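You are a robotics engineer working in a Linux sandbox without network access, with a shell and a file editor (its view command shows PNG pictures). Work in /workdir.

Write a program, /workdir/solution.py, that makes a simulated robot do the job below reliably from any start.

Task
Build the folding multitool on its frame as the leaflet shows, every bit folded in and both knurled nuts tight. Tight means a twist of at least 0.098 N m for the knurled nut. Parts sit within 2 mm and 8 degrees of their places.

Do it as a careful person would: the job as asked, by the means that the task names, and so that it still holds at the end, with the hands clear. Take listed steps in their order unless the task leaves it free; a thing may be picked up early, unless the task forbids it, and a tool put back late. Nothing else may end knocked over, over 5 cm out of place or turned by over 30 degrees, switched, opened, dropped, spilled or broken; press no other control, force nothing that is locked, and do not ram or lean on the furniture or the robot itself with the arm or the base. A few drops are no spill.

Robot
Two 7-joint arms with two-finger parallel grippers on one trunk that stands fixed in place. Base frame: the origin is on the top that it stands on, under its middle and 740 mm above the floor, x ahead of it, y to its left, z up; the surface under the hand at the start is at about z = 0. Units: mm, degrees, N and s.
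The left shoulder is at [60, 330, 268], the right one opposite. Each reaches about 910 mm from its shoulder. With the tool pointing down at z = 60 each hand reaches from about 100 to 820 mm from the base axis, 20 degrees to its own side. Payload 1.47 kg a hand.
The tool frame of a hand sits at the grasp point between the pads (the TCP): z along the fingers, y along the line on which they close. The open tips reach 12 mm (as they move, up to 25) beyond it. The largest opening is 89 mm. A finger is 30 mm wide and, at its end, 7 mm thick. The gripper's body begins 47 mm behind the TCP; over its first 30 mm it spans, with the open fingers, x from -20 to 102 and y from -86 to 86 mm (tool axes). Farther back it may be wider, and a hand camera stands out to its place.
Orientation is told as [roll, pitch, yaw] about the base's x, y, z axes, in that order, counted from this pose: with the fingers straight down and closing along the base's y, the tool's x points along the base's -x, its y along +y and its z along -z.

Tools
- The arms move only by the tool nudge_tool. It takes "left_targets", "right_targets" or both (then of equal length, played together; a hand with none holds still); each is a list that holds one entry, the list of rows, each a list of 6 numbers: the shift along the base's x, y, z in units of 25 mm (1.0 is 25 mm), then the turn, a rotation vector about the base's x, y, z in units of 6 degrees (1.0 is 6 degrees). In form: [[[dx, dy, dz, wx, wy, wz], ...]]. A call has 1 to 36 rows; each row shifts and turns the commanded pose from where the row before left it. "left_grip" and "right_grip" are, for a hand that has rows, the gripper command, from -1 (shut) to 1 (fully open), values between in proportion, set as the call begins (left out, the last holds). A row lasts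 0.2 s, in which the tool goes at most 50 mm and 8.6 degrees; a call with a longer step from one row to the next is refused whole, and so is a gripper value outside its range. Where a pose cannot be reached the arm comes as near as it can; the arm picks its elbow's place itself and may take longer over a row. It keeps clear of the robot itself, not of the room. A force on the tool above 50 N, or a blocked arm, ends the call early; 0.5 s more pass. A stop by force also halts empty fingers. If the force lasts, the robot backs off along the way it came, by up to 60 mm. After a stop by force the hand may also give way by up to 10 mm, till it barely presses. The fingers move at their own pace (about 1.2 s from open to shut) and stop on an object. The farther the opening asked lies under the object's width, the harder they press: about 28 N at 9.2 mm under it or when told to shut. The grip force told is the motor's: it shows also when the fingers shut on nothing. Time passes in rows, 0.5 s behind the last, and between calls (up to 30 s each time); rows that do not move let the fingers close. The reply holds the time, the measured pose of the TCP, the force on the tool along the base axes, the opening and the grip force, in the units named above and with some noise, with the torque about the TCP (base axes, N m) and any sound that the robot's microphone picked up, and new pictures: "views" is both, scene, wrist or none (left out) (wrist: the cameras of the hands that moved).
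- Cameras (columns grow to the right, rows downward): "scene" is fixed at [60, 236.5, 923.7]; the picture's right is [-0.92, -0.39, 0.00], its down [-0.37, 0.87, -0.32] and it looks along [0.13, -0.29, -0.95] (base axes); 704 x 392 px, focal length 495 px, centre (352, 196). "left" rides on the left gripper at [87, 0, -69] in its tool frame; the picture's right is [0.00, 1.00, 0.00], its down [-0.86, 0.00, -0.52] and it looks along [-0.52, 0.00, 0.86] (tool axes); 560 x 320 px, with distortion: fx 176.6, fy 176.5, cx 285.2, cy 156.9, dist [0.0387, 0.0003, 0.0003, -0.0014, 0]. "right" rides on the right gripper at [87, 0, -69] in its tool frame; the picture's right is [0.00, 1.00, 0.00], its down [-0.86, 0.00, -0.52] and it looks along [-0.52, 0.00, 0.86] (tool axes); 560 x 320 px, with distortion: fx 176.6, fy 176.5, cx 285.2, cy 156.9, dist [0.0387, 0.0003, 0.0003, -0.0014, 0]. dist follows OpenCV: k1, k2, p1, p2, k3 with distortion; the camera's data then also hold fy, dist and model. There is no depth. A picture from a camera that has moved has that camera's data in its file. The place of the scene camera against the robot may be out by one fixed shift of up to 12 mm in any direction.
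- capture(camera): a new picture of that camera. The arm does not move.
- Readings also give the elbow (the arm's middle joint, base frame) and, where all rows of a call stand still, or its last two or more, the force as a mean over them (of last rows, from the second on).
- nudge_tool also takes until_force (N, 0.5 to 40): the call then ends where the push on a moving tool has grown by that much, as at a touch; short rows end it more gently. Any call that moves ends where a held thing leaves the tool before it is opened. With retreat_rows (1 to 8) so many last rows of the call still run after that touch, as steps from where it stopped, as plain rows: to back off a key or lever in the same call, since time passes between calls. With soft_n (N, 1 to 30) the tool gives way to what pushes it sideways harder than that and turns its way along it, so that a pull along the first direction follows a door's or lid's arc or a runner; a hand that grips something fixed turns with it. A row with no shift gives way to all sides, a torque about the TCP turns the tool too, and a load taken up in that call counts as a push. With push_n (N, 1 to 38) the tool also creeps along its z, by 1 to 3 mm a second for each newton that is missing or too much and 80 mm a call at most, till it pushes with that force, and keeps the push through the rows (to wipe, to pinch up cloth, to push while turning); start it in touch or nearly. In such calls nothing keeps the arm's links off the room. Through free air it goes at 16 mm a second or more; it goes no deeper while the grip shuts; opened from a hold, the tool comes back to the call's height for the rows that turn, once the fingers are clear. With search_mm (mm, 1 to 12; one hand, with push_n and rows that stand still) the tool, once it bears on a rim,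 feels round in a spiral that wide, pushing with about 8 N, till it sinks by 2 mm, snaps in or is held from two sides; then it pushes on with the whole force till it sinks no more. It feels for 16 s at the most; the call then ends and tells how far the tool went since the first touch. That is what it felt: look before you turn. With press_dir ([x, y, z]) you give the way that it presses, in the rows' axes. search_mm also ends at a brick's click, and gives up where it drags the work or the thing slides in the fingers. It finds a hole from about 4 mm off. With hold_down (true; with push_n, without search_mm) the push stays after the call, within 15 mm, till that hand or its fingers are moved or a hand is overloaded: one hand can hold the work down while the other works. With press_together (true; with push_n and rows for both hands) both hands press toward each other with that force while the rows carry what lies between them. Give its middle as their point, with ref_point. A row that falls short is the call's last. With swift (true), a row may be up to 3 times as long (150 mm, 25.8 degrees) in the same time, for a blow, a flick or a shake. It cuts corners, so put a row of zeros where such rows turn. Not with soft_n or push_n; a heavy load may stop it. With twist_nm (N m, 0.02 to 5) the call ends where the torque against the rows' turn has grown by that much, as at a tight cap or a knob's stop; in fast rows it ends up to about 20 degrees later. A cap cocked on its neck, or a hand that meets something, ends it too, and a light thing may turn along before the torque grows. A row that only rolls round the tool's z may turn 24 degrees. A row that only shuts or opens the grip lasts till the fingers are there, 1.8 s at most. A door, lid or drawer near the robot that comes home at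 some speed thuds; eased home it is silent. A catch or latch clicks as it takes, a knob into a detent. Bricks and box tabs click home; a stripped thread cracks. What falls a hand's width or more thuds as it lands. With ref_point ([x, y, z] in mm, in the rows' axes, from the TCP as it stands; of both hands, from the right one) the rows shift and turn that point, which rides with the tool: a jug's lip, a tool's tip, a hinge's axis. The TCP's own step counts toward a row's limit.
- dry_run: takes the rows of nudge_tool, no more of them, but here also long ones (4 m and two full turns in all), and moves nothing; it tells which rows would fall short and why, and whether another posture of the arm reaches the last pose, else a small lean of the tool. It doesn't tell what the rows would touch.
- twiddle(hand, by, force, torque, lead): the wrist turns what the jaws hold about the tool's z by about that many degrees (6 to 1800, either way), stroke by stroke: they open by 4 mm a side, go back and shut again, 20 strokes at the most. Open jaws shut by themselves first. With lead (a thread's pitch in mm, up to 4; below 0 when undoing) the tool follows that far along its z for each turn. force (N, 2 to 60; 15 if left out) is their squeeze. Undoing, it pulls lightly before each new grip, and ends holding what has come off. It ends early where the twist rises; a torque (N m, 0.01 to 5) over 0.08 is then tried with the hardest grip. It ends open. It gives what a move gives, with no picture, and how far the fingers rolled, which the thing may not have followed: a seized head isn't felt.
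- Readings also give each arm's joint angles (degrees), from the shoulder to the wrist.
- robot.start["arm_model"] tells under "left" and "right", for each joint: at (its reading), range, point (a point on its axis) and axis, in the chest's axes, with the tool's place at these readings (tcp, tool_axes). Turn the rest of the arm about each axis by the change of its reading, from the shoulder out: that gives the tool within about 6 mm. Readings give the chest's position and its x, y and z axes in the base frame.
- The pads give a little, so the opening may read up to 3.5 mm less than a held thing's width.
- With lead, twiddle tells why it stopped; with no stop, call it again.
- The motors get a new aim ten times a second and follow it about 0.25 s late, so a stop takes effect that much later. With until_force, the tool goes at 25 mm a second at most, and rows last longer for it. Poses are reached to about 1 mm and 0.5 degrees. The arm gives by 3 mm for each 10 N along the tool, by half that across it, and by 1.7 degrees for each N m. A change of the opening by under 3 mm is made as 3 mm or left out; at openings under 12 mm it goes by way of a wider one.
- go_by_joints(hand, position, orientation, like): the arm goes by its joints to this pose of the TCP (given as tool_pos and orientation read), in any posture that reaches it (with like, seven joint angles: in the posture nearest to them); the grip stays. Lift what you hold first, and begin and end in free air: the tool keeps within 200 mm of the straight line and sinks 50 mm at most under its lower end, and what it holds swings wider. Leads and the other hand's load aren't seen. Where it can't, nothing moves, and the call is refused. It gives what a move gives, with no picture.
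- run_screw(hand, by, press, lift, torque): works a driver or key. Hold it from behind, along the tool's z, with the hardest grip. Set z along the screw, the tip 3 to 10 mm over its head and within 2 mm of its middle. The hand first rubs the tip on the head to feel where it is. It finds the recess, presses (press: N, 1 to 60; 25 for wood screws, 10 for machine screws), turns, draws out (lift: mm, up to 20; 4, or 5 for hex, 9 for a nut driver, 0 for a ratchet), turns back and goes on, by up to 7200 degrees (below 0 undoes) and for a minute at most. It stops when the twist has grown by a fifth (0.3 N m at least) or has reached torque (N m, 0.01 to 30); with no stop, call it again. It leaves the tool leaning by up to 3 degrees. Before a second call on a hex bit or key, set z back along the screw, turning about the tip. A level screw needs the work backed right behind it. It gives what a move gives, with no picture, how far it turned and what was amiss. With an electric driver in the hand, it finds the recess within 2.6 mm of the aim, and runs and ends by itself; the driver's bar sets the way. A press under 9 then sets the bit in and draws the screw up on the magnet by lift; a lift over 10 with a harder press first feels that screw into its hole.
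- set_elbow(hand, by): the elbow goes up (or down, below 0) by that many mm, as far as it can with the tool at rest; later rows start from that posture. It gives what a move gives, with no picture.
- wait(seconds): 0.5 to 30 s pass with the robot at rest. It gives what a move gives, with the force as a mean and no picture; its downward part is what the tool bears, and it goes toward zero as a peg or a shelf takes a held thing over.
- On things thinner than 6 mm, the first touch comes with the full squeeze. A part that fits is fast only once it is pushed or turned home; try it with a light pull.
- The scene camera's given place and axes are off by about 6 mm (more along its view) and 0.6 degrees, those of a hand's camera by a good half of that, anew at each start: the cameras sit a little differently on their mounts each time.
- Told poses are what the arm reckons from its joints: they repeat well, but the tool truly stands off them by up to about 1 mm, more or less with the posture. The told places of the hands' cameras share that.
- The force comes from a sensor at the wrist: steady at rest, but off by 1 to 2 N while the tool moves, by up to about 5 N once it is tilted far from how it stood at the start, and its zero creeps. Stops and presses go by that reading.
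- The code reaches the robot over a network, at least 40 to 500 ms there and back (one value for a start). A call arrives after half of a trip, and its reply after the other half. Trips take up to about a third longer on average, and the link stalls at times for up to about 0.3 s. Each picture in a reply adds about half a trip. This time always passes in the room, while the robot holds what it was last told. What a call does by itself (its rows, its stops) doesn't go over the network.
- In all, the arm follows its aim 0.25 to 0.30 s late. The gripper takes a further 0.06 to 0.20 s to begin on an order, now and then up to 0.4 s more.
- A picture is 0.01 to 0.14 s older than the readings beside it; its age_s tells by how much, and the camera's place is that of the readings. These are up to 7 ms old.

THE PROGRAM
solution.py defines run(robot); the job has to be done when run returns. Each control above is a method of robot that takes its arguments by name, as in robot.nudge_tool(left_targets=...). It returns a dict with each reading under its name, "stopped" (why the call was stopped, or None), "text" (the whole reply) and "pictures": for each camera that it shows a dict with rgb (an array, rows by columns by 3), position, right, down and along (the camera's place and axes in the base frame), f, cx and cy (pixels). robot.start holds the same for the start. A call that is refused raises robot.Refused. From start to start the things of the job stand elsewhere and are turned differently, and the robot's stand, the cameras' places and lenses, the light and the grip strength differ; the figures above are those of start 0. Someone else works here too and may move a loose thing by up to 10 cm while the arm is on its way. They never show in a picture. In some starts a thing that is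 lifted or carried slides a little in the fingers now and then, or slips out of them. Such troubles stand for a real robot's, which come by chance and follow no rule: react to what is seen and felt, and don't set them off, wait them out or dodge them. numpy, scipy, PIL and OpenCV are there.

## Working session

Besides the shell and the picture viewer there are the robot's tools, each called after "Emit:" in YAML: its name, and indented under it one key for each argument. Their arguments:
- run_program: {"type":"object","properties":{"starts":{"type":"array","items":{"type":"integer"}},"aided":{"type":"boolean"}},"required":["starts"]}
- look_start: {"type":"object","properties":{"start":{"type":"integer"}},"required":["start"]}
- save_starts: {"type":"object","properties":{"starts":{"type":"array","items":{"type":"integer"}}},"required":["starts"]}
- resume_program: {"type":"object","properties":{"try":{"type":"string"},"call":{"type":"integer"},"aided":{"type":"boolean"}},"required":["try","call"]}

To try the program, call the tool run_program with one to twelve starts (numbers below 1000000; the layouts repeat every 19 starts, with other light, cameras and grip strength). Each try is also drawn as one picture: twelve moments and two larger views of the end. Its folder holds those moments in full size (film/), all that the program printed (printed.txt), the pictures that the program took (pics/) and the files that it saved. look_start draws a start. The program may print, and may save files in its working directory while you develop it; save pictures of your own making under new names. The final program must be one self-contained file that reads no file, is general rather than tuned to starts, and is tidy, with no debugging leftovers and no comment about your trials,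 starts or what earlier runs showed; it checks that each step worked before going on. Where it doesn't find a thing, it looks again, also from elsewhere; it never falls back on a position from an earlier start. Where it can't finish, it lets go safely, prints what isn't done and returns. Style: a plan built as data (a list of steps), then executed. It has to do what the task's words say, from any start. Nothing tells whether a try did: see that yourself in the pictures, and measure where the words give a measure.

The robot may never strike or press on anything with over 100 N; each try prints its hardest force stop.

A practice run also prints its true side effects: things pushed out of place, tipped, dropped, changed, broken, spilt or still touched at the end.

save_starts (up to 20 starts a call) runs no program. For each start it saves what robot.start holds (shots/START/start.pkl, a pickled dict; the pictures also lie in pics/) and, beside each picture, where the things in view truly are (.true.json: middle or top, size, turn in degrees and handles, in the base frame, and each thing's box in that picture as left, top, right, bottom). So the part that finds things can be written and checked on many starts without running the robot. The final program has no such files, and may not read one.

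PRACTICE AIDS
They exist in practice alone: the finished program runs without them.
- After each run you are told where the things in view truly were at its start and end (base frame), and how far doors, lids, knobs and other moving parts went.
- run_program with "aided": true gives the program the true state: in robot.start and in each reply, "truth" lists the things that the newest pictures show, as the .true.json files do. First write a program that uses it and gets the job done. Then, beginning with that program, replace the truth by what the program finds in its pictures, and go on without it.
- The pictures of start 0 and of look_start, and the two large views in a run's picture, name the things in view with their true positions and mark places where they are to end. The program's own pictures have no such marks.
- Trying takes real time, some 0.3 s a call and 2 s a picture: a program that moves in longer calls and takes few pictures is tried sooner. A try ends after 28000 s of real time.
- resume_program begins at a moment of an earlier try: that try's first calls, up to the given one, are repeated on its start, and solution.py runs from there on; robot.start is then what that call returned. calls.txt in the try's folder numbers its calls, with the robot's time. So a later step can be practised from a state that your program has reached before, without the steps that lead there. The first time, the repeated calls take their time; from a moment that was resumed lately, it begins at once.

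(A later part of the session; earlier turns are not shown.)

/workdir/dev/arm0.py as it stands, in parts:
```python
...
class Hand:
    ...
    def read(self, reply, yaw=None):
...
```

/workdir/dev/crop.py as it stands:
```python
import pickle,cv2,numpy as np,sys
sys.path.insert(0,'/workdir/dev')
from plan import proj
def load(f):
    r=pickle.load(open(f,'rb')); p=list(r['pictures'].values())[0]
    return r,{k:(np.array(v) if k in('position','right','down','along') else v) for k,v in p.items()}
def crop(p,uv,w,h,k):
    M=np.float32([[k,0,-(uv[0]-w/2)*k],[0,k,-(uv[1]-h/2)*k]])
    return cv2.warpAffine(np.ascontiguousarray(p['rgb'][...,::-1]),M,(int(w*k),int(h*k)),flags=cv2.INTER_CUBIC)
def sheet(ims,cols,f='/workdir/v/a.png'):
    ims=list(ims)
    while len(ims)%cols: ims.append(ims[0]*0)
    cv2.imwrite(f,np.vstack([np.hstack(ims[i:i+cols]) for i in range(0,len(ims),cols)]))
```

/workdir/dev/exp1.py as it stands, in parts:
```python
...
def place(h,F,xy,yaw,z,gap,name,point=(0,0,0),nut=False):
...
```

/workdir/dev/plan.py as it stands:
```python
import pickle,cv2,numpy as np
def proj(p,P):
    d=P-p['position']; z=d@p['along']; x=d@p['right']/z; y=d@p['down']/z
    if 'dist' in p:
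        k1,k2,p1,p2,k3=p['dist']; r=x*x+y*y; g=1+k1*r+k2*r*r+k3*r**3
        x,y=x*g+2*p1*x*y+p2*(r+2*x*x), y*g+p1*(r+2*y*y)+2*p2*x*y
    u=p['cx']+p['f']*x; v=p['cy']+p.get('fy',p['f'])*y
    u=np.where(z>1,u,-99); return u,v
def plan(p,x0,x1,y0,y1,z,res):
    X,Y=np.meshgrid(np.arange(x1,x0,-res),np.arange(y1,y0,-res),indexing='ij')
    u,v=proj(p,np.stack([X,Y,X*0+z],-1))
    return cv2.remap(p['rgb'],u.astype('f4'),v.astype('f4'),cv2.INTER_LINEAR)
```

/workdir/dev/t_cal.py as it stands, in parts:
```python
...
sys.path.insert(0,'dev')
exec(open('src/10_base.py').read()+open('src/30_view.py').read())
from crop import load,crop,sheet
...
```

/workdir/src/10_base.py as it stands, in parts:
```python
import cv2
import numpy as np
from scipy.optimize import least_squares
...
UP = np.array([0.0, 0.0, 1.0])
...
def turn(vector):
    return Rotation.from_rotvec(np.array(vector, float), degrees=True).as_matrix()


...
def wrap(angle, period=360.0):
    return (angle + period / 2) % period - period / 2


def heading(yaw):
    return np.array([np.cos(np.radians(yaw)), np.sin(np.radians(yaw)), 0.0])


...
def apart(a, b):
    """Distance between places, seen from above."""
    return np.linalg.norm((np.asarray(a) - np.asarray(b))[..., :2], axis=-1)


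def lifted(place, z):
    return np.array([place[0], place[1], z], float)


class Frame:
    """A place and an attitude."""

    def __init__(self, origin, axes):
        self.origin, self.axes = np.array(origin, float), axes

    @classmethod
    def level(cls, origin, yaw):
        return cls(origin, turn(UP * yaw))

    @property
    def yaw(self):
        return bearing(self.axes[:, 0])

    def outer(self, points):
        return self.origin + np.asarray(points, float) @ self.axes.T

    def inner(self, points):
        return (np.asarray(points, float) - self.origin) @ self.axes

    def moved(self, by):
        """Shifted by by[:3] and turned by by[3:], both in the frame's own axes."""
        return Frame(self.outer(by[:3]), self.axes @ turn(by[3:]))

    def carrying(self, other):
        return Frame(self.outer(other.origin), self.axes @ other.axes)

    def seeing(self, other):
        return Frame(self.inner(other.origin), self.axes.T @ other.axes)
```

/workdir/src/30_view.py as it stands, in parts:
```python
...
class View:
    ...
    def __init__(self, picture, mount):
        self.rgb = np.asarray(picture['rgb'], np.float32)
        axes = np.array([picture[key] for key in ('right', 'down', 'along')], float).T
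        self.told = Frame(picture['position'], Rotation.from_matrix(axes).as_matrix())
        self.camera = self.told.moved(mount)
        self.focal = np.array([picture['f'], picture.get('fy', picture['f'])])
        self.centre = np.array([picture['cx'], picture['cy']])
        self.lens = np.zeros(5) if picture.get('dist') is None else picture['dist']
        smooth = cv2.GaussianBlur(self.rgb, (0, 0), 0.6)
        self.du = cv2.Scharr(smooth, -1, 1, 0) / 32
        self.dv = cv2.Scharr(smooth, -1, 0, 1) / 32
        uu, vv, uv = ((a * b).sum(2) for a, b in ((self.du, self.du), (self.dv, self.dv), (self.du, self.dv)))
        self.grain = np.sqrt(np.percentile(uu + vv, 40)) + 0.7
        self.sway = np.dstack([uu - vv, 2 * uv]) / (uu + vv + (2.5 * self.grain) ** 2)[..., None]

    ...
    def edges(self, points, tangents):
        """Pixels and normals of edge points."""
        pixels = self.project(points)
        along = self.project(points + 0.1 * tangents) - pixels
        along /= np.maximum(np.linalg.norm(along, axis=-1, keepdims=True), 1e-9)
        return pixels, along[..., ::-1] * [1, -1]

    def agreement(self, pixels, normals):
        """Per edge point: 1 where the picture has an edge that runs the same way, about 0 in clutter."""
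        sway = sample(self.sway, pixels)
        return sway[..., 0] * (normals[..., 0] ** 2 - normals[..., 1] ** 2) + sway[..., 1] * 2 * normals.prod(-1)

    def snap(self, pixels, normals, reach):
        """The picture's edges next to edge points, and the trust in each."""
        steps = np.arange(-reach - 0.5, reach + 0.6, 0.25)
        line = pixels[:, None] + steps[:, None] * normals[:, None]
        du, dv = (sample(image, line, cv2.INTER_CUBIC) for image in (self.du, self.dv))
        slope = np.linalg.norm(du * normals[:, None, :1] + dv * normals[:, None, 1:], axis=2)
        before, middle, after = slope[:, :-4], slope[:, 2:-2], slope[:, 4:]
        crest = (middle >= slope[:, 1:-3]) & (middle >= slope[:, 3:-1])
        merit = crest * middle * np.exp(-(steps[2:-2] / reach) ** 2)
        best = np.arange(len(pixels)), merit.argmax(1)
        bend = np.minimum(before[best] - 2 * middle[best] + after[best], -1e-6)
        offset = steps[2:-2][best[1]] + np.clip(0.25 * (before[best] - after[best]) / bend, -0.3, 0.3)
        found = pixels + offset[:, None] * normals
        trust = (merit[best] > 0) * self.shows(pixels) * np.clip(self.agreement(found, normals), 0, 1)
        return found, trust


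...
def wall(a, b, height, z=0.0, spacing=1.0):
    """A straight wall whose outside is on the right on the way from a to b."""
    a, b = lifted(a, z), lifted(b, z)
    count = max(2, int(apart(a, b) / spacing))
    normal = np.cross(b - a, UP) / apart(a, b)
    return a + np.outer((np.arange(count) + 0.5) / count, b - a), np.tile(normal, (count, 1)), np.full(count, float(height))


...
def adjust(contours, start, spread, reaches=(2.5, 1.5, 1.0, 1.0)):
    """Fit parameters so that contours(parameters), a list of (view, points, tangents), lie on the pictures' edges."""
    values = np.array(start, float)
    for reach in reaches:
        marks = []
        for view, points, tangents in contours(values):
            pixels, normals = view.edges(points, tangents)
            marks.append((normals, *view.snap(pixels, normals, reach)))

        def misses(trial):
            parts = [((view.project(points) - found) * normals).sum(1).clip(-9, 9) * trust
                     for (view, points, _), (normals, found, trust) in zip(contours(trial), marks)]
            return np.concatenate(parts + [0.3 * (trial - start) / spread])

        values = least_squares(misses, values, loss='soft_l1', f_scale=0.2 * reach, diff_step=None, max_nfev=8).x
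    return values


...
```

```bash
cd /workdir; python3 - <<'E'
s=open('src/10_base.py').read()
s=s.replace("import cv2\n","from functools import cached_property\n\nimport cv2\n")
s=s.replace('''class Frame:
''','''def lattice(xs, ys):
    return np.stack(np.meshgrid(xs, ys, [0.0], indexing='ij'), -1)[:, :, 0]


def disc(radius, step):
    span = step * np.arange(-(radius // step), radius // step + 1)
    points = lattice(span, span).reshape(-1, 3)
    return points[apart(points, 0) <= radius + step / 2]


class Frame:
''')
s=s.replace('''    def outer(self, points):''','''    @property
    def tilt(self):
        return float(np.degrees(np.arccos(np.clip(self.axes[2, 2], -1, 1))))

    def outer(self, points):''')
s=s.replace('''    def carrying(self''','''    def turned(self, angle):
        return self.moved([0, 0, 0, 0, 0, angle])

    def carrying(self''')
open('src/10_base.py','w').write(s)
E
cat > src/20_view.py <<'E'


# ---------------------------------------------------------------- pictures

BOARD_COLOUR = np.array([96, 110, 100], np.float32)


def sample(image, pixels, method=cv2.INTER_LINEAR):
    pixels = np.asarray(pixels, np.float32)
    grid = pixels if pixels.ndim == 3 else pixels[None]
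    values = cv2.remap(image, grid[..., 0], grid[..., 1], method)
    return values if pixels.ndim == 3 else values[0]


class View:
    """One picture with the camera that took it. The mount corrects the camera's told place."""

    def __init__(self, picture, mount, board_colour=None, finger_corners=None):
        self.rgb = np.asarray(picture['rgb'], np.float32)
        axes = np.array([picture[key] for key in ('right', 'down', 'along')], float).T
        self.told = Frame(picture['position'], Rotation.from_matrix(axes).as_matrix())
        self.camera = self.told.moved(mount)
        self.focal = np.array([picture['f'], picture.get('fy', picture['f'])])
        self.centre = np.array([picture['cx'], picture['cy']])
        self.lens = np.zeros(5) if picture.get('dist') is None else picture['dist']
        self.fingers = None if finger_corners is None else self.project(finger_corners)
        self.board_colour = self.greenest_colour() if board_colour is None else board_colour
        smooth = cv2.GaussianBlur(self.rgb, (0, 0), 0.6)
        self.du = cv2.Scharr(smooth, -1, 1, 0) / 32
        self.dv = cv2.Scharr(smooth, -1, 0, 1) / 32
        uu, vv, uv = ((a * b).sum(2) for a, b in ((self.du, self.du), (self.dv, self.dv), (self.du, self.dv)))
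        grain = np.sqrt(np.percentile(uu + vv, 40)) + 0.7
        self.sway = np.dstack([uu - vv, 2 * uv]) / (uu + vv + (2.5 * grain) ** 2)[..., None]
        self.tints = {}

    def greenest_colour(self):
        """The colour of the green board, as this camera renders it."""
        pixels = self.project(lattice(np.arange(80, 460, 4), np.arange(-350, 350, 4)).reshape(-1, 3))
        colours = sample(cv2.blur(self.rgb, (5, 5)), pixels[self.shows(pixels)]) + 1
        warmth = np.log(colours[:, 0] / colours[:, 1])
        return np.median(colours[warmth <= np.percentile(warmth, 10) + 0.1], 0)

    @cached_property
    def hsv(self):
        balanced = cv2.GaussianBlur(self.rgb, (0, 0), 0.7) * (BOARD_COLOUR / self.board_colour)
        return cv2.split(cv2.cvtColor(balanced.astype(np.float32), cv2.COLOR_RGB2HSV))

    @cached_property
    def contrast(self):
        """How much brighter each pixel is than its surroundings, in blue, where board and table are alike."""
        blue = self.rgb[..., 2]
        return np.log((cv2.GaussianBlur(blue, (0, 0), 0.7) + 5) / (cv2.medianBlur(blue.astype(np.uint8), 61) + 5.0))

    def tinted(self, tint):
        if tint not in self.tints:
            self.tints[tint] = tint(self).astype(np.float32)
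        return self.tints[tint]

    def project(self, points):
        local = self.camera.inner(points)
        depth = np.maximum(local[..., 2], 1.0)
        x, y = local[..., 0] / depth, local[..., 1] / depth
        k1, k2, p1, p2, k3 = self.lens
        r = np.minimum(x * x + y * y, 9.0)
        gain = 1 + r * (k1 + r * (k2 + r * k3))
        bent = np.stack([x * gain + 2 * p1 * x * y + p2 * (r + 2 * x * x),
                         y * gain + 2 * p2 * x * y + p1 * (r + 2 * y * y)], -1)
        return np.where((local[..., 2:] > 1) & (r[..., None] < 4), self.centre + self.focal * bent, -999.0)

    def shows(self, pixels):
        """Which pixels lie in the picture and are not covered by the fingers."""
        shown = ((pixels > 3) & (pixels < np.array(self.rgb.shape[1::-1]) - 4)).all(-1)
        if self.fingers is not None:
            u, v = pixels[..., 0], pixels[..., 1]
            between = (u > self.fingers[:, 0].min() + 2) & (u < self.fingers[:, 0].max() - 2) & (v < 280)
            shown &= between | (v < self.fingers[:, 1].min() - 3)
        return shown

    def edges(self, points, tangents):
        """Pixels and normals of edge points."""
        pixels = self.project(points)
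        along = self.project(points + 0.1 * tangents) - pixels
        along /= np.maximum(np.linalg.norm(along, axis=-1, keepdims=True), 1e-9)
        return pixels, along[..., ::-1] * [1, -1]

    def agreement(self, pixels, normals):
        """Per edge point: 1 where the picture has an edge that runs the same way, about 0 in clutter."""
        sway = sample(self.sway, pixels)
        return sway[..., 0] * (normals[..., 0] ** 2 - normals[..., 1] ** 2) + sway[..., 1] * 2 * normals.prod(-1)

    def mean(self, values, pixels):
        """The mean over the pixels that are shown; less, if most of them are not."""
        shown = self.shows(pixels)
        return (values * shown).sum(-1) / np.maximum(shown.sum(-1), 0.5 * shown.shape[-1])

    def snap(self, pixels, normals, reach):
        """The picture's edges next to edge points, and the trust in each."""
        steps = np.arange(-reach - 0.5, reach + 0.6, 0.25)
        line = pixels[:, None] + steps[:, None] * normals[:, None]
        du, dv = (sample(image, line, cv2.INTER_CUBIC) for image in (self.du, self.dv))
        slope = np.linalg.norm(du * normals[:, None, :1] + dv * normals[:, None, 1:], axis=2)
        before, middle, after = slope[:, :-4], slope[:, 2:-2], slope[:, 4:]
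        crest = (middle >= slope[:, 1:-3]) & (middle >= slope[:, 3:-1])
        merit = crest * middle * np.exp(-(steps[2:-2] / reach) ** 2)
        best = np.arange(len(pixels)), merit.argmax(1)
        bend = np.minimum(before[best] - 2 * middle[best] + after[best], -1e-6)
        offset = steps[2:-2][best[1]] + np.clip(0.25 * (before[best] - after[best]) / bend, -0.3, 0.3)
        found = pixels + offset[:, None] * normals
        trust = (merit[best] > 0) * self.shows(pixels) * np.clip(self.agreement(found, normals), 0, 1)
        return found, trust


def ramp(values, low, high):
    return np.clip((values - low) / (high - low), 0, 1)


def coloured(hue, spread, saturation):
    def tint(view):
        return np.exp(-(wrap(view.hsv[0] - hue) / spread) ** 4) * ramp(view.hsv[1], saturation - 0.08, saturation + 0.08)
    return tint


def steely(view):
    return ramp(view.contrast, 0.08, 0.4) * ramp(view.hsv[1], 0.32, 0.2)


def blackish(view):
    greenish = ramp(abs(wrap(view.hsv[0] - 140)), 70, 40) * ramp(view.hsv[1], 0.05, 0.12)
    return ramp(view.contrast, 0.0, -0.35) * ramp(view.hsv[1], 0.35, 0.22) * (1 - 0.7 * greenish)
E
rm src/30_view.py
cat > src/30_shape.py <<'E'


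# ---------------------------------------------------------------- what the things look like

def arc(x, radius, height, start=0.0, end=360.0, z=0.0):
    """A round wall, as points on its top edge, outward normals and heights. A hole has a negative radius."""
    count = max(4, int(abs(radius) * np.radians(end - start) / 0.8))
    rays = np.array([heading(start + (end - start) * (i + 0.5) / count) for i in range(count)])
    return [x, 0, z] + abs(radius) * rays, np.sign(radius) * rays, np.full(count, float(height))


def wall(a, b, height, z=0.0, spacing=1.0):
    """A straight wall whose outside is on the right on the way from a to b."""
    a, b = lifted(a, z), lifted(b, z)
    count = max(2, int(apart(a, b) / spacing))
    points = a + np.outer((np.arange(count) + 0.5) / count, b - a)
    return points, np.tile(np.cross(b - a, UP) / apart(a, b), (count, 1)), np.full(count, float(height))


def flanks(start, end, half, height, z=0.0, spacing=1.0):
    return wall((start, -half), (end, -half), height, z, spacing), wall((end, half), (start, half), height, z, spacing)


class Shape:
    """A thing's look, in its own frame: the origin is on its top face and x runs along it.

    The strokes (from x, to x, half width) cover the patch that has its tint; the walls make its outline.
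    The period is the turn after which it looks the same, 0 if it is round.
    """

    def __init__(self, tint, strokes, walls, thick, period):
        self.tint, self.strokes, self.thick, self.period = tint, strokes, thick, period
        self.points, self.normals, self.heights = (np.concatenate(column) for column in zip(*walls))
        self.extent = max(max(-a, b) + half for a, b, half in strokes) + 8
        points = disc(self.extent, max(1.5, self.extent / 16))
        self.inside, self.around = (points[mask] for mask in self.stencil(points))

    def stencil(self, points):
        x, y = points[..., 0], points[..., 1]
        beyond = np.min([np.hypot(x - x.clip(a, b), y) - half for a, b, half in self.strokes], 0)
        return beyond < 0, (beyond > 3) & (beyond < 8)

    def contour(self, frame, view):
        """Points and tangents of the outline in a view: of a wall that faces the camera, its foot."""
        facing = ((frame.inner(view.camera.origin) - self.points) * self.normals).sum(1) > 0
        points = self.points - np.outer(facing * self.heights, UP)
        return frame.outer(points), np.cross(UP, self.normals) @ frame.axes.T

    def merit(self, frame, views, shifts=np.zeros((1, 3))):
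        """How well outline and tint suit the views, from 0 to 1, for each shift of the frame."""
        total = 0.0
        for view in views:
            points, tangents = self.contour(frame, view)
            pixels, normals = view.edges(points + shifts[:, None], tangents)
            total = total + 2 * view.mean(view.agreement(pixels, normals), pixels)
            for sign, patch in ((1, self.inside), (-1, self.around)):
                pixels = view.project(frame.outer(patch) + shifts[:, None])
                total = total + sign * view.mean(sample(view.tinted(self.tint), pixels), pixels)
        return total / (3 * len(views))

    def search(self, frames, shifts, views):
        """The best of all frames, each with each shift."""
        merits = np.array([self.merit(frame, views, shifts) for frame in frames])
        frame, shift = np.unravel_index(merits.argmax(), merits.shape)
        return Frame(frames[frame].origin + shifts[shift], frames[frame].axes)

    def fit(self, frame, views, free=(0, 1, 5)):
        """The frame, changed in the free ones of its three shifts and three turns, that suits the edges best."""
        free = list(free)
        local = [(view, frame.inner(points), tangents @ frame.axes)
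                 for view in views for points, tangents in [self.contour(frame, view)]]

        def placed(values):
            by = np.zeros(6)
            by[free] = values
            return frame.moved(by)

        def contours(values):
            trial = placed(values)
            return [(view, trial.outer(points), tangents @ trial.axes.T) for view, points, tangents in local]

        return placed(adjust(contours, np.zeros(len(free)), np.array([3, 3, 3, 10, 10, 10.0])[free]))

    def spot(self, view, centre, reach, allowed=None):
        """The places round the centre, at its height, where the tint has this shape: (score, frame), best first."""
        step = max(1.5, self.extent / 25)
        span = np.arange(-reach - self.extent, reach + self.extent, step)
        grid = centre + lattice(span, span)
        pixels = view.project(grid)
        valid = view.shows(pixels) if allowed is None else view.shows(pixels) & allowed(grid)
        plan = sample(view.tinted(self.tint), pixels) * valid
        if plan.max() < 0.3:
            return []
        near = step * np.arange(-(self.extent // step), self.extent // step + 1)
        yaws = np.arange(0, max(self.period, 1), 10)
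        scores = []
        for yaw in yaws:
            inside, around = (np.float32(mask / mask.sum()) for mask in self.stencil(lattice(near, near) @ turn(UP * yaw)))
            scores.append(cv2.filter2D(plan, -1, inside) - cv2.filter2D(plan + np.float32(0.5) * ~valid, -1, around))
        best, turned = np.max(scores, 0), np.argmax(scores, 0)
        peaks = (best >= cv2.dilate(best, np.ones((13, 13)))) & (best > 0.15) & (apart(grid, centre) < reach)
        spots = [(float(best[i, j]), Frame.level(grid[i, j], yaws[turned[i, j]])) for i, j in zip(*np.nonzero(peaks))]
        return sorted(spots, key=lambda spot: -spot[0])[:12]


def adjust(contours, start, spread, reaches=(2.0, 1.5, 1.0, 1.0)):
    """Fit parameters so that contours(parameters), a list of (view, points, tangents), lie on the pictures' edges."""
    values = np.array(start, float)
    for reach in reaches:
        marks = []
        for view, points, tangents in contours(values):
            pixels, normals = view.edges(points, tangents)
            marks.append((normals, *view.snap(pixels, normals, reach)))

        def misses(trial):
            parts = [((view.project(points) - found) * normals).sum(1).clip(-9, 9) * trust
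                     for (view, points, _), (normals, found, trust) in zip(contours(trial), marks)]
            return np.concatenate(parts + [0.3 * (trial - start) / spread])

        values = least_squares(misses, values, loss='soft_l1', f_scale=0.2 * reach, max_nfev=8).x
    return values


def bit_shape(tint):
    walls = [arc(0, 7, 5, 35, 325), arc(0, -2.7, 0), *flanks(8, 23, 3.5, 5), *flanks(27, 52, 2, 0, -2.5, 2)]
    return Shape(tint, [(0, 0, 7), (0, 20.5, 3.5)], walls, 5.0, 360)


BOARD_TOP, HOLDER_TOP, POST_TOP = 9.0, 29.0, 65.0
POST_OFFSET = 37.0
BOARD_SIDES = (-280.0, 280.0), (-160.0, 110.0)  # in the holder's frame: x to the left, y toward the robot

HOLDER = Shape(coloured(35, 28, 0.22), [(-42, 42, 20)],
               [*flanks(-58.4, 58.4, 19.85, 0, spacing=2), wall((59.9, -18.3), (59.9, 18.3), 0),
                wall((-59.9, 18.3), (-59.9, -18.3), 0)], 20.0, 180)
BITS = {'blue': bit_shape(coloured(221, 25, 0.35)), 'green': bit_shape(coloured(135, 28, 0.38)),
        'red': bit_shape(coloured(0, 12, 0.4)), 'purple': bit_shape(coloured(277, 25, 0.28)),
        'orange': bit_shape(coloured(21, 9, 0.58))}
SPACER = Shape(coloured(42, 11, 0.5), [(0, 0, 6)], [arc(0, 6, 5), arc(0, -2.7, 0)], 5.0, 0)
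PLATE = Shape(blackish, [(-37, 37, 8)],
              [*flanks(-37, 37, 8, 4, spacing=2), arc(37, 8, 4, -90, 90), arc(-37, 8, 4, 90, 270),
               arc(37, -2.7, 0), arc(-37, -2.7, 0)], 4.0, 180)
NUT = Shape(steely, [(0, 0, 7)], [arc(0, 5.2, 0), arc(0, 7.9, 6.8, z=-3.7)], 10.5, 0)
NUT_UPSIDE_DOWN = Shape(steely, [(0, 0, 7)], [arc(0, 7.9, 0), arc(0, -2.4, 0)], 10.5, 0)


def calibrate(views, holder):
    """The correction of a hand camera's told place, and the holder's frame, from several views of the holder."""
    corners = lattice((-50, 50), (-20, 20)).reshape(-1, 3)
    seen = []
    for view in views:
        shifts = np.concatenate([disc(15, 1.5) + UP * rise for rise in (-12, -6, 0, 6, 12)])
        frame = HOLDER.fit(HOLDER.search([holder], shifts, [view]), [view], (0, 1, 2, 5))
        seen.append(view.project(frame.outer(corners)))
    spread = np.array([3, 3, 3, 0.5, 0.5, 0.5, 20, 20, 20])

    def placed(values):
        for view in views:
            view.camera = view.told.moved(values[:6])
        return holder.moved([*values[6:8], 0, 0, 0, values[8]])

    def misses(values):
        points = placed(values).outer(corners)
        parts = [(view.project(points) - pixels).ravel() for view, pixels in zip(views, seen)]
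        return np.concatenate(parts + [0.3 * values / spread])

    def contours(values):
        frame = placed(values)
        return [(view, *HOLDER.contour(frame, view)) for view in views]

    values = least_squares(misses, np.zeros(9), loss='soft_l1').x
    values = least_squares(misses, values, loss='cauchy').x
    values = adjust(contours, values, 10 * spread, (1.5, 1.0, 1.0))
    return values[:6], placed(values)
E
cat > dev/lib.py <<'E'
import sys,glob,pickle,time,os
sys.path.insert(0,'/workdir/dev')
exec(''.join(open(f).read() for f in sorted(glob.glob('/workdir/src/*.py'))))
from crop import load,crop,sheet
np.set_printoptions(precision=2,suppress=True,linewidth=170)
def oldview(f,mount=np.zeros(6),bc=None):
    r,p=load(f); h=list(r['pictures'])[0]; s=r['state']
    A=Rotation.from_euler('xyz',s[h+'_orientation'],degrees=True).as_matrix()
    g=s[h+'_finger_gap']/2
    c=Frame(s[h+'_tool_pos'],A).outer([[-15,-g,-25.2],[-15,g,-25.2]])
    return View(p,mount,bc,c),r,h
def draw(v,items,c,w,h,k,gamma=1):
    uv=v.project(np.array(c,float)) if len(c)==3 else np.array(c,float)
    im=crop({'rgb':(255*(v.rgb/255)**gamma).astype('u1')},uv,w,h,k)
    for sh,fr in items:
        for q in v.project(sh.contour(fr,v)[0]):
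            q=(q-uv+[w/2,h/2])*k
            if abs(q).max()<5000: cv2.circle(im,(int(q[0]*16),int(q[1]*16)),12,(255,0,255),-1,cv2.LINE_AA,4)
    return im
E
cat > dev/t_cal2.py <<'E'
from lib import *
out={}
for d in sorted(glob.glob('runs/014_start*')):
    for h,sv in(('left','svL1'),('right','svR2')):
        v,r,_=oldview(f'{d}/{sv}.pkl'); bc=v.board_colour
        t=time.time()
        fs=sorted(glob.glob(f'{d}/cal_{h}*.pkl'))
        views=[oldview(f,bc=bc)[0] for f in fs]
        F=[t['centre'][:2] for f in fs for t in load(f)[0]['truth'] if 'frame' in t['name']][0]
        sp=HOLDER.spot(v,np.array([290,0,29.]),300)
        m,H=calibrate(views,Frame.level([F[0]+3,F[1]-4,29],91))
        dev=np.array([H.seeing(HOLDER.fit(H,[v])).origin[:2] for v in views])
        print(d[-2:],h[0],bc.round(),[(round(s,2),(f.origin[:2]-F).round(),round(f.yaw)) for s,f in sp[:2]],m,(H.origin[:2]-F),'%.2f'%H.yaw,'dev %.2f'%np.abs(dev).max(),'m %.2f'%min(HOLDER.merit(H,[v])[0] for v in views),'%.1fs'%(time.time()-t))
        out[d,h]=(m,bc,H.origin,H.yaw)
pickle.dump(out,open('dev/cal2.pkl','wb'))
E
python3 dev/t_cal2.py
```

```text
19 l [ 97. 117. 103.] [(0.64, array([170., 114.]), 90), (0.6, array([167.,  33.]), 90)] [-0.77  0.3   0.75  0.08  0.43 -0.06] [0.82 0.62] 89.97 dev 0.44 m 0.69 5.1s
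19 r [ 93. 103.  85.] [(0.59, array([161.,   7.]), 90), (0.58, array([-4.,  2.]), 90)] [4.23 6.05 4.11 0.39 0.24 0.12] [ 0.22 -0.82] 90.00 dev 0.96 m 0.64 4.1s
22 l [85. 99. 87.] [(0.68, array([ 4., -1.]), 90), (0.47, array([164., -17.]), 90)] [ 2.05  3.64 -2.72  0.12  0.22  0.16] [ 0.29 -0.39] 90.03 dev 0.72 m 0.67 3.7s
22 r [81. 86. 72.] [(0.5, array([ 161., -124.]), 90), (0.5, array([ 161., -104.]), 90)] [-1.37  2.75  0.48  0.06  0.38  0.34] [-0.84  0.13] 89.94 dev 0.43 m 0.65 4.4s
23 l [ 88. 108. 103.] [(0.52, array([201., 197.]), 20), (0.36, array([-124.,  161.]), 90)] [-2.49  2.72  2.43  0.03  0.47 -0.26] [0.22 0.22] 89.91 dev 0.31 m 0.65 4.3s
23 r [ 92. 111. 104.] [(0.66, array([-1.,  1.]), 90), (0.45, array([-121., -175.]), 80)] [-0.17  1.88  3.8   0.03  0.18  0.  ] [ 0.43 -0.89] 90.00 dev 0.47 m 0.64 4.0s
25 l [ 81. 100.  95.] [(0.53, array([162.,  35.]), 90), (0.43, array([ 2., 21.]), 90)] [ 2.22 -1.27 -1.27 -0.41  0.22 -0.41] [ 0.82 -0.49] 90.20 dev 0.74 m 0.67 4.0s
25 r [79. 90. 82.] [(0.63, array([-1.,  5.]), 90), (0.6, array([156., -79.]), 90)] [ 1.2   6.7  -0.06 -0.03  0.07 -0.05] [-0.35 -0.14] 90.05 dev 0.22 m 0.66 3.8s
26 l [81. 87. 76.] [(0.48, array([161.,  83.]), 90), (0.4, array([-116.,   74.]), 90)] [ 3.03 -0.79 -4.93 -0.16  0.   -0.27] [-1.46 -1.18] 89.97 dev 0.36 m 0.73 4.0s
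26 r [82. 93. 84.] [(0.65, array([ 2., 10.]), 90), (0.59, array([164., -27.]), 90)] [-0.25  4.92  5.71 -0.72  0.26 -0.39] [0.17 1.06] 89.97 dev 0.29 m 0.59 3.9s
28 l [70. 85. 79.] [(0.45, array([164.,  83.]), 90), (0.4, array([161., 169.]), 80)] [ 3.65  3.13 -0.26 -0.03 -0.22  0.03] [-0.35 -0.88] 90.07 dev 0.20 m 0.65 4.0s
28 r [61. 74. 68.] [(0.67, array([-1., -1.]), 90), (0.48, array([158., -24.]), 90)] [-0.95 -0.24 -3.3   0.01  0.14  0.12] [-0.74  0.29] 90.26 dev 0.42 m 0.72 4.1s
29 l [ 91. 100.  87.] [(0.71, array([-1., -3.]), 90), (0.4, array([-119.,  -73.]), 90)] [ 0.38  1.05 -4.52 -0.25 -0.12  0.06] [-1.06 -0.08] 90.13 dev 0.46 m 0.71 4.2s
29 r [84. 92. 78.] [(0.42, array([-144.,  -53.]), 0), (0.39, array([-113., -179.]), 90)] [-3.79 -1.73 -5.76 -0.04 -0.34  0.02] [-0.09  0.57] 90.00 dev 0.45 m 0.70 4.1s
30 l [88. 97. 82.] [(0.66, array([158.,  30.]), 90), (0.64, array([156., 114.]), 90)] [-6.43 -1.48 -8.44 -0.08  0.25  0.05] [-0.97 -0.67] 89.96 dev 0.47 m 0.69 4.0s
30 r [100. 107.  91.] [(0.68, array([164., -77.]), 90), (0.66, array([164.,   7.]), 90)] [ -2.34  -1.44 -11.18  -0.16   0.35   0.1 ] [-0.16  0.48] 89.90 dev 0.46 m 0.73 3.6s
31 l [ 93. 106.  93.] [(0.6, array([170.,  85.]), 90), (0.58, array([170., 125.]), 90)] [ 1.7   4.22  9.26  0.25  0.06 -0.47] [-0.57  1.19] 90.15 dev 0.58 m 0.60 3.5s
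31 r [86. 96. 83.] [(0.62, array([-4.,  1.]), 90), (0.59, array([161.,  57.]), 90)] [ 3.1  -0.67  3.41  0.03  0.42 -0.19] [-0.43 -0.45] 90.16 dev 0.52 m 0.68 3.6s
34 l [80. 89. 77.] [(0.63, array([ 2., -6.]), 90), (0.56, array([167.,  64.]), 90)] [-1.48  4.03  3.82 -0.19  0.55  0.03] [-0.72 -0.21] 90.19 dev 0.35 m 0.61 3.9s
34 r [85. 91. 76.] [(0.53, array([170., -43.]), 90), (0.48, array([ 164., -124.]), 90)] [-0.67 -2.2   7.42 -0.34  0.07 -0.58] [-0.16  1.12] 90.19 dev 0.88 m 0.66 3.9s
35 l [ 93. 113. 109.] [(0.62, array([5., 2.]), 90), (0.56, array([164., -15.]), 90)] [ 4.2  -0.05  0.38  0.02 -0.2   0.11] [0.2  1.09] 90.00 dev 0.68 m 0.69 3.7s
35 r [81. 95. 87.] [(0.65, array([ 164., -124.]), 90), (0.59, array([162., -48.]), 90)] [-0.2  -0.05  1.88 -0.07  0.29  0.05] [ 0.94 -0.78] 89.95 dev 0.44 m 0.68 4.0s
36 l [75. 88. 78.] [(0.51, array([161.,  83.]), 90), (0.46, array([161., 167.]), 80)] [-1.42  0.73 -5.38  0.1   0.52 -0.72] [-0.42  0.24] 90.25 dev 0.25 m 0.72 3.8s
36 r [62. 70. 60.] [(0.69, array([ 2., -1.]), 90), (0.57, array([164., -21.]), 90)] [-0.01 -0.14 -0.26  0.02  0.24  0.24] [1.13 0.26] 90.06 dev 0.36 m 0.68 3.9s
```

```bash
cd /workdir; python3 - <<'E'
s=open('src/30_shape.py').read()
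s=s.replace('''        self.inside, self.around = (points[mask] for mask in self.stencil(points))

    def stencil(self, points):
        x, y = points[..., 0], points[..., 1]
        beyond = np.min([np.hypot(x - x.clip(a, b), y) - half for a, b, half in self.strokes], 0)
        return beyond < 0, (beyond > 3) & (beyond < 8)
''','''        inside, *sides = self.stencil(points)
        self.inside, self.around = points[inside], points[np.any(sides, 0)]

    def stencil(self, points):
        """Which points lie on the tinted patch, and which just beyond each of its ends and sides."""
        x, y = points[..., 0], points[..., 1]
        beyond = np.min([np.hypot(x - x.clip(a, b), y) - half for a, b, half in self.strokes], 0)
        band = (beyond > 3) & (beyond < 8)
        past = x - x.clip(self.strokes[0][0], self.strokes[-1][1])
        return beyond < 0, *(band & side for side in (past > abs(y), -past > abs(y), y >= abs(past), -y >= abs(past)))
''')
s=s.replace('''            inside, around = (np.float32(mask / mask.sum()) for mask in self.stencil(lattice(near, near) @ turn(UP * yaw)))
            scores.append(cv2.filter2D(plan, -1, inside) - cv2.filter2D(plan + np.float32(0.5) * ~valid, -1, around))
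''','''            inside, *sides = (np.float32(mask / mask.sum()) for mask in self.stencil(lattice(near, near) @ turn(UP * yaw)))
            around = np.max([cv2.filter2D(doubtful, -1, side) for side in sides], 0)
            scores.append(cv2.filter2D(plan, -1, inside) - around)
''')
s=s.replace('''        if plan.max() < 0.3:
            return []
''','''        if plan.max() < 0.3:
            return []
        doubtful = plan + np.float32(0.3) * ~valid
''')
open('src/30_shape.py','w').write(s)
E
cat > dev/t_a.py <<'E'
from lib import *
cal=pickle.load(open('dev/cal2.pkl','rb'))
for (d,h),(m,bc,o,yaw) in cal.items():
    H=Frame.level(o,yaw)
    v,r,_=oldview(f'{d}/{"svL1" if h=="left" else "svR2"}.pkl')
    sp=HOLDER.spot(v,np.array([290,0,29.]),300)
    views=[oldview(f,m,bc)[0] for f in sorted(glob.glob(f'{d}/cal_{h}*.pkl'))]
    dev=np.array([H.seeing(HOLDER.fit(H,[v])).origin[:2] for v in views])
    print(d[-2:],h[0],[(round(s,2),tuple((f.origin-o)[:2].round())) for s,f in sp[:2]].__repr__().replace('np.float64',''),dev[:,0].round(1),dev[:,1].round(1))
E
python3 dev/t_a.py
```

```text
19 l [(0.33, ((169.0), (116.0))), (0.31, ((169.0), (35.0)))] [ 0.4 -0.3  0.4 -0.1 -0.   0.3 -0.2] [-0.  -0.2  0.1  0.1 -0.1  0.1  0.1]
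19 r [(0.52, ((-4.0), (5.0))), (0.31, ((161.0), (8.0)))] [ 0.1  0.  -0.9  0.1 -0.2 -0.2  0.3] [-0.  -0.1 -0.   0.   0.  -0.2  0.1]
22 l [(0.64, ((4.0), (-0.0))), (0.31, ((161.0), (-17.0)))] [ 0.7 -0.4  0.   0.  -0.   0.  -0.2] [ 0.1 -0.  -0.2  0.1 -0.1  0.  -0. ]
22 r [(0.31, ((162.0), (-130.0))), (0.28, ((162.0), (-65.0)))] [-0.1  0.2 -0.4  0.1  0.  -0.4  0.4] [-0.1 -0.1  0.1  0.1 -0.1  0.1  0. ]
23 l [(0.4, ((209.0), (203.0))), (0.29, ((167.0), (172.0)))] [ 0.1 -0.1  0.3  0.1 -0.3 -0.1 -0.3] [ 0.1 -0.2 -0.  -0.  -0.1  0.2 -0. ]
23 r [(0.57, ((-1.0), (2.0))), (0.24, ((156.0), (-17.0)))] [-0.2  0.1 -0.5  0.1 -0.1 -0.4  0.2] [-0.1 -0.1  0.1 -0.   0.  -0.   0. ]
25 l [(0.33, ((161.0), (30.0))), (0.29, ((161.0), (89.0)))] [ 0.3 -0.7  0.2 -0.  -0.   0.2 -0.2] [-0.1  0.2  0.1  0.  -0.1  0.1  0.1]
25 r [(0.55, ((-0.0), (8.0))), (0.33, ((156.0), (-79.0)))] [-0.1  0.1 -0.1 -0.   0.2 -0.  -0. ] [-0.1  0.1  0.1 -0.   0.   0.2 -0.1]
26 l [(0.31, ((171.0), (81.0))), (0.27, ((163.0), (171.0)))] [-0.   0.   0.1 -0.1  0.   0.1  0. ] [-0.1 -0.4  0.2  0.  -0.1  0.   0. ]
26 r [(0.55, ((1.0), (9.0))), (0.35, ((164.0), (-30.0)))] [-0.1  0.3 -0.1 -0.   0.  -0.1 -0. ] [-0.  -0.2 -0.1  0.2 -0.1 -0.  -0.1]
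28 l [(0.26, ((170.0), (83.0))), (0.26, ((162.0), (176.0)))] [-0.1 -0.1  0.   0.1 -0.2  0.1 -0. ] [-0.1 -0.   0.  -0.   0.1  0.2 -0.1]
28 r [(0.61, ((-0.0), (-2.0))), (0.31, ((159.0), (-27.0)))] [-0.1  0.3 -0.1 -0.   0.  -0.4  0. ] [-0.  -0.1 -0.   0.   0.   0.  -0.1]
29 l [(0.66, ((-0.0), (-3.0))), (0.25, ((157.0), (8.0)))] [ 0.  -0.3  0.5  0.  -0.1 -0.2 -0. ] [ 0.1 -0.2 -0.  -0.  -0.2  0.1  0. ]
29 r [(0.32, ((189.0), (-219.0))), (0.28, ((167.0), (-188.0)))] [-0.2  0.5 -0.1 -0.   0.1 -0.3  0.1] [ 0.  -0.   0.1 -0.1 -0.   0.1  0. ]
30 l [(0.34, ((159.0), (28.0))), (0.33, ((159.0), (117.0)))] [ 0.4 -0.4 -0.  -0.  -0.1  0.5 -0.2] [ 0.   0.1 -0.1 -0.  -0.1  0.1  0. ]
30 r [(0.64, ((2.0), (-4.0))), (0.35, ((164.0), (-71.0)))] [-0.   0.5  0.   0.  -0.   0.  -0.1] [ 0.  -0.1 -0.1  0.2 -0.1 -0.  -0.1]
31 l [(0.37, ((173.0), (171.0))), (0.31, ((170.0), (118.0)))] [ 0.1 -0.1  0.3 -0.   0.1  0.1 -0.6] [ 0.  -0.4 -0.  -0.1  0.  -0.   0.1]
31 r [(0.47, ((-6.0), (2.0))), (0.32, ((162.0), (63.0)))] [-0.2  0.2 -0.3  0.   0.  -0.1  0.5] [-0.  -0.   0.1 -0.  -0.   0.   0. ]
34 l [(0.59, ((2.0), (-6.0))), (0.32, ((165.0), (67.0)))] [ 0.2 -0.1  0.1 -0.1  0.   0.1 -0.1] [ 0.1 -0.4 -0.1 -0.  -0.   0.   0. ]
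34 r [(0.34, ((167.0), (-41.0))), (0.28, ((167.0), (-128.0)))] [ 0.1  0.1 -0.9 -0.1  0.   0.3  0.3] [ 0.2  0.1 -0.3  0.1 -0.1 -0.1 -0. ]
35 l [(0.54, ((2.0), (1.0))), (0.36, ((161.0), (-16.0)))] [ 0.3 -0.4  0.1  0.1 -0.1 -0.  -0.7] [-0.   0.2  0.   0.1 -0.2  0.1 -0.1]
35 r [(0.35, ((163.0), (-131.0))), (0.3, ((163.0), (-45.0)))] [-0.2  0.4 -0.2 -0.  -0.1  0.1  0.4] [ 0.1 -0.  -0.1  0.1 -0.1 -0.1  0. ]
36 l [(0.31, ((162.0), (80.0))), (0.31, ((162.0), (102.0)))] [ 0.1 -0.   0.  -0.3  0.1 -0.2  0.1] [-0.1 -0.2  0.1  0.1 -0.1  0.1  0.1]
36 r [(0.6, ((0.0), (-2.0))), (0.32, ((163.0), (-24.0)))] [-0.3  0.4 -0.2  0.1 -0.2  0.   0.2] [-0.  -0.   0.1  0.  -0.1 -0.2  0.1]
```

```bash
cd /workdir; cat > dev/t_a.py <<'E'
from lib import *
cal=pickle.load(open('dev/cal2.pkl','rb'))
def radial(v,c,rmax,it=3):
    c=np.array(c,float)
    for k in range(it):
        span=np.arange(-rmax-1,rmax+1.01,0.2); g=lattice(span,span)
        plan=sample(v.rgb,v.project(g+c),cv2.INTER_CUBIC)
        gx,gy=np.gradient(plan,axis=(0,1))
        w=ramp(apart(g,0),rmax+0.5,rmax-0.5)
        m=np.sqrt((gx**2+gy**2).sum(2))+1e-3
        w=w/m**0.5
        xx,xy,yy=((a*b).sum(2)*w for a,b in((gx,gx),(gx,gy),(gy,gy)))
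        A=np.array([[yy.sum(),-xy.sum()],[-xy.sum(),xx.sum()]])
        b=np.array([(yy*g[...,0]-xy*g[...,1]).sum(),(xx*g[...,1]-xy*g[...,0]).sum()])
        c[:2]+=np.linalg.solve(A,b)
    return c
POST=Shape(steely,[(0,0,1.6)],[arc(0,1.6,0),arc(0,2.5,0,z=-0.9)],36,0)
POST1=Shape(steely,[(0,0,1.6)],[arc(0,1.7,0)],36,0)
E=[];ims=[]
for (d,h),(m,bc,o,yaw) in cal.items():
    H=Frame.level(o,yaw); s=1 if h=='left' else -1
    for i,side in ((0,-s),(1,s),(6,s)):
        v=oldview(f'{d}/cal_{h}{i}.pkl',m,bc)[0]
        c=H.outer([37*side,0,36])
        a=radial(v,c,3.2)
        r=[a-c]
        for P in (POST,POST1):
            f=P.fit(P.search([Frame.level(c,0)],disc(1.5,0.3),[v]),[v],(0,1)); r.append(f.origin-c)
        E.append(np.array(r)[:,:2])
        if i==1 and len(ims)<24: ims.append(draw(v,[(POST1,Frame.level(a,0))],c,20,20,10))
E=np.array(E); print(E.std(0),abs(E).max(0)); print((E[:,0]-E[:,1]).std(0),(E[:,0]-E[:,2]).std(0)); print(E[:,0].reshape(-1,6).round(1))
sheet(ims,6)
E
python3 dev/t_a.py
```

```text
[[0.16 0.3 ]
 [0.14 0.25]
 [0.43 0.4 ]] [[0.45 0.99]
 [0.38 0.73]
 [1.4  1.25]]
[0.1  0.14] [0.41 0.34]
[[ 0.1 -0.   0.3  0.  -0.1  0.4]
 [ 0.1 -0.   0.1 -0.2 -0.3  0.7]
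 [ 0.  -0.   0.4 -0.2  0.2 -0.2]
 [ 0.2  0.1  0.2  0.2  0.1  0.2]
 [ 0.1  0.3  0.1  0.3 -0.1  0.1]
 [ 0.2 -0.1  0.2  0.2  0.1  0.3]
 [-0.1 -0.2 -0.  -0.4 -0.2  0.5]
 [ 0.1 -0.2  0.  -0.1 -0.   0.5]
 [-0.   0.   0.1  0.1  0.4  0.4]
 [ 0.1  0.3  0.   0.3  0.4  0.3]
 [ 0.   0.5 -0.2  0.5  0.2 -0.1]
 [ 0.2  0.6  0.2  0.6 -0.   0.1]
 [-0.  -0.1  0.2 -0.1  0.2  0.1]
 [ 0.2  0.3  0.2  0.3 -0.1 -0.5]
 [ 0.3 -0.1  0.4 -0.4 -0.   0.7]
 [-0.   0.4 -0.1  0.4  0.3 -0.1]
 [-0.1  0.3  0.1  0.2  0.1 -1. ]
 [ 0.1 -0.1  0.2  0.1  0.1  0.5]
 [-0.1  0.   0.2 -0.1 -0.  -0. ]
 [-0.2 -0.3  0.2 -0.2 -0.2  0.2]
 [ 0.2  0.  -0.1 -0.1  0.2 -0. ]
 [-0.3  0.2 -0.1  0.2 -0.   0.5]
 [-0.2  0.1  0.1  0.2  0.1 -0.1]
 [-0.1  0.3 -0.1  0.3 -0.  -0.5]]
```

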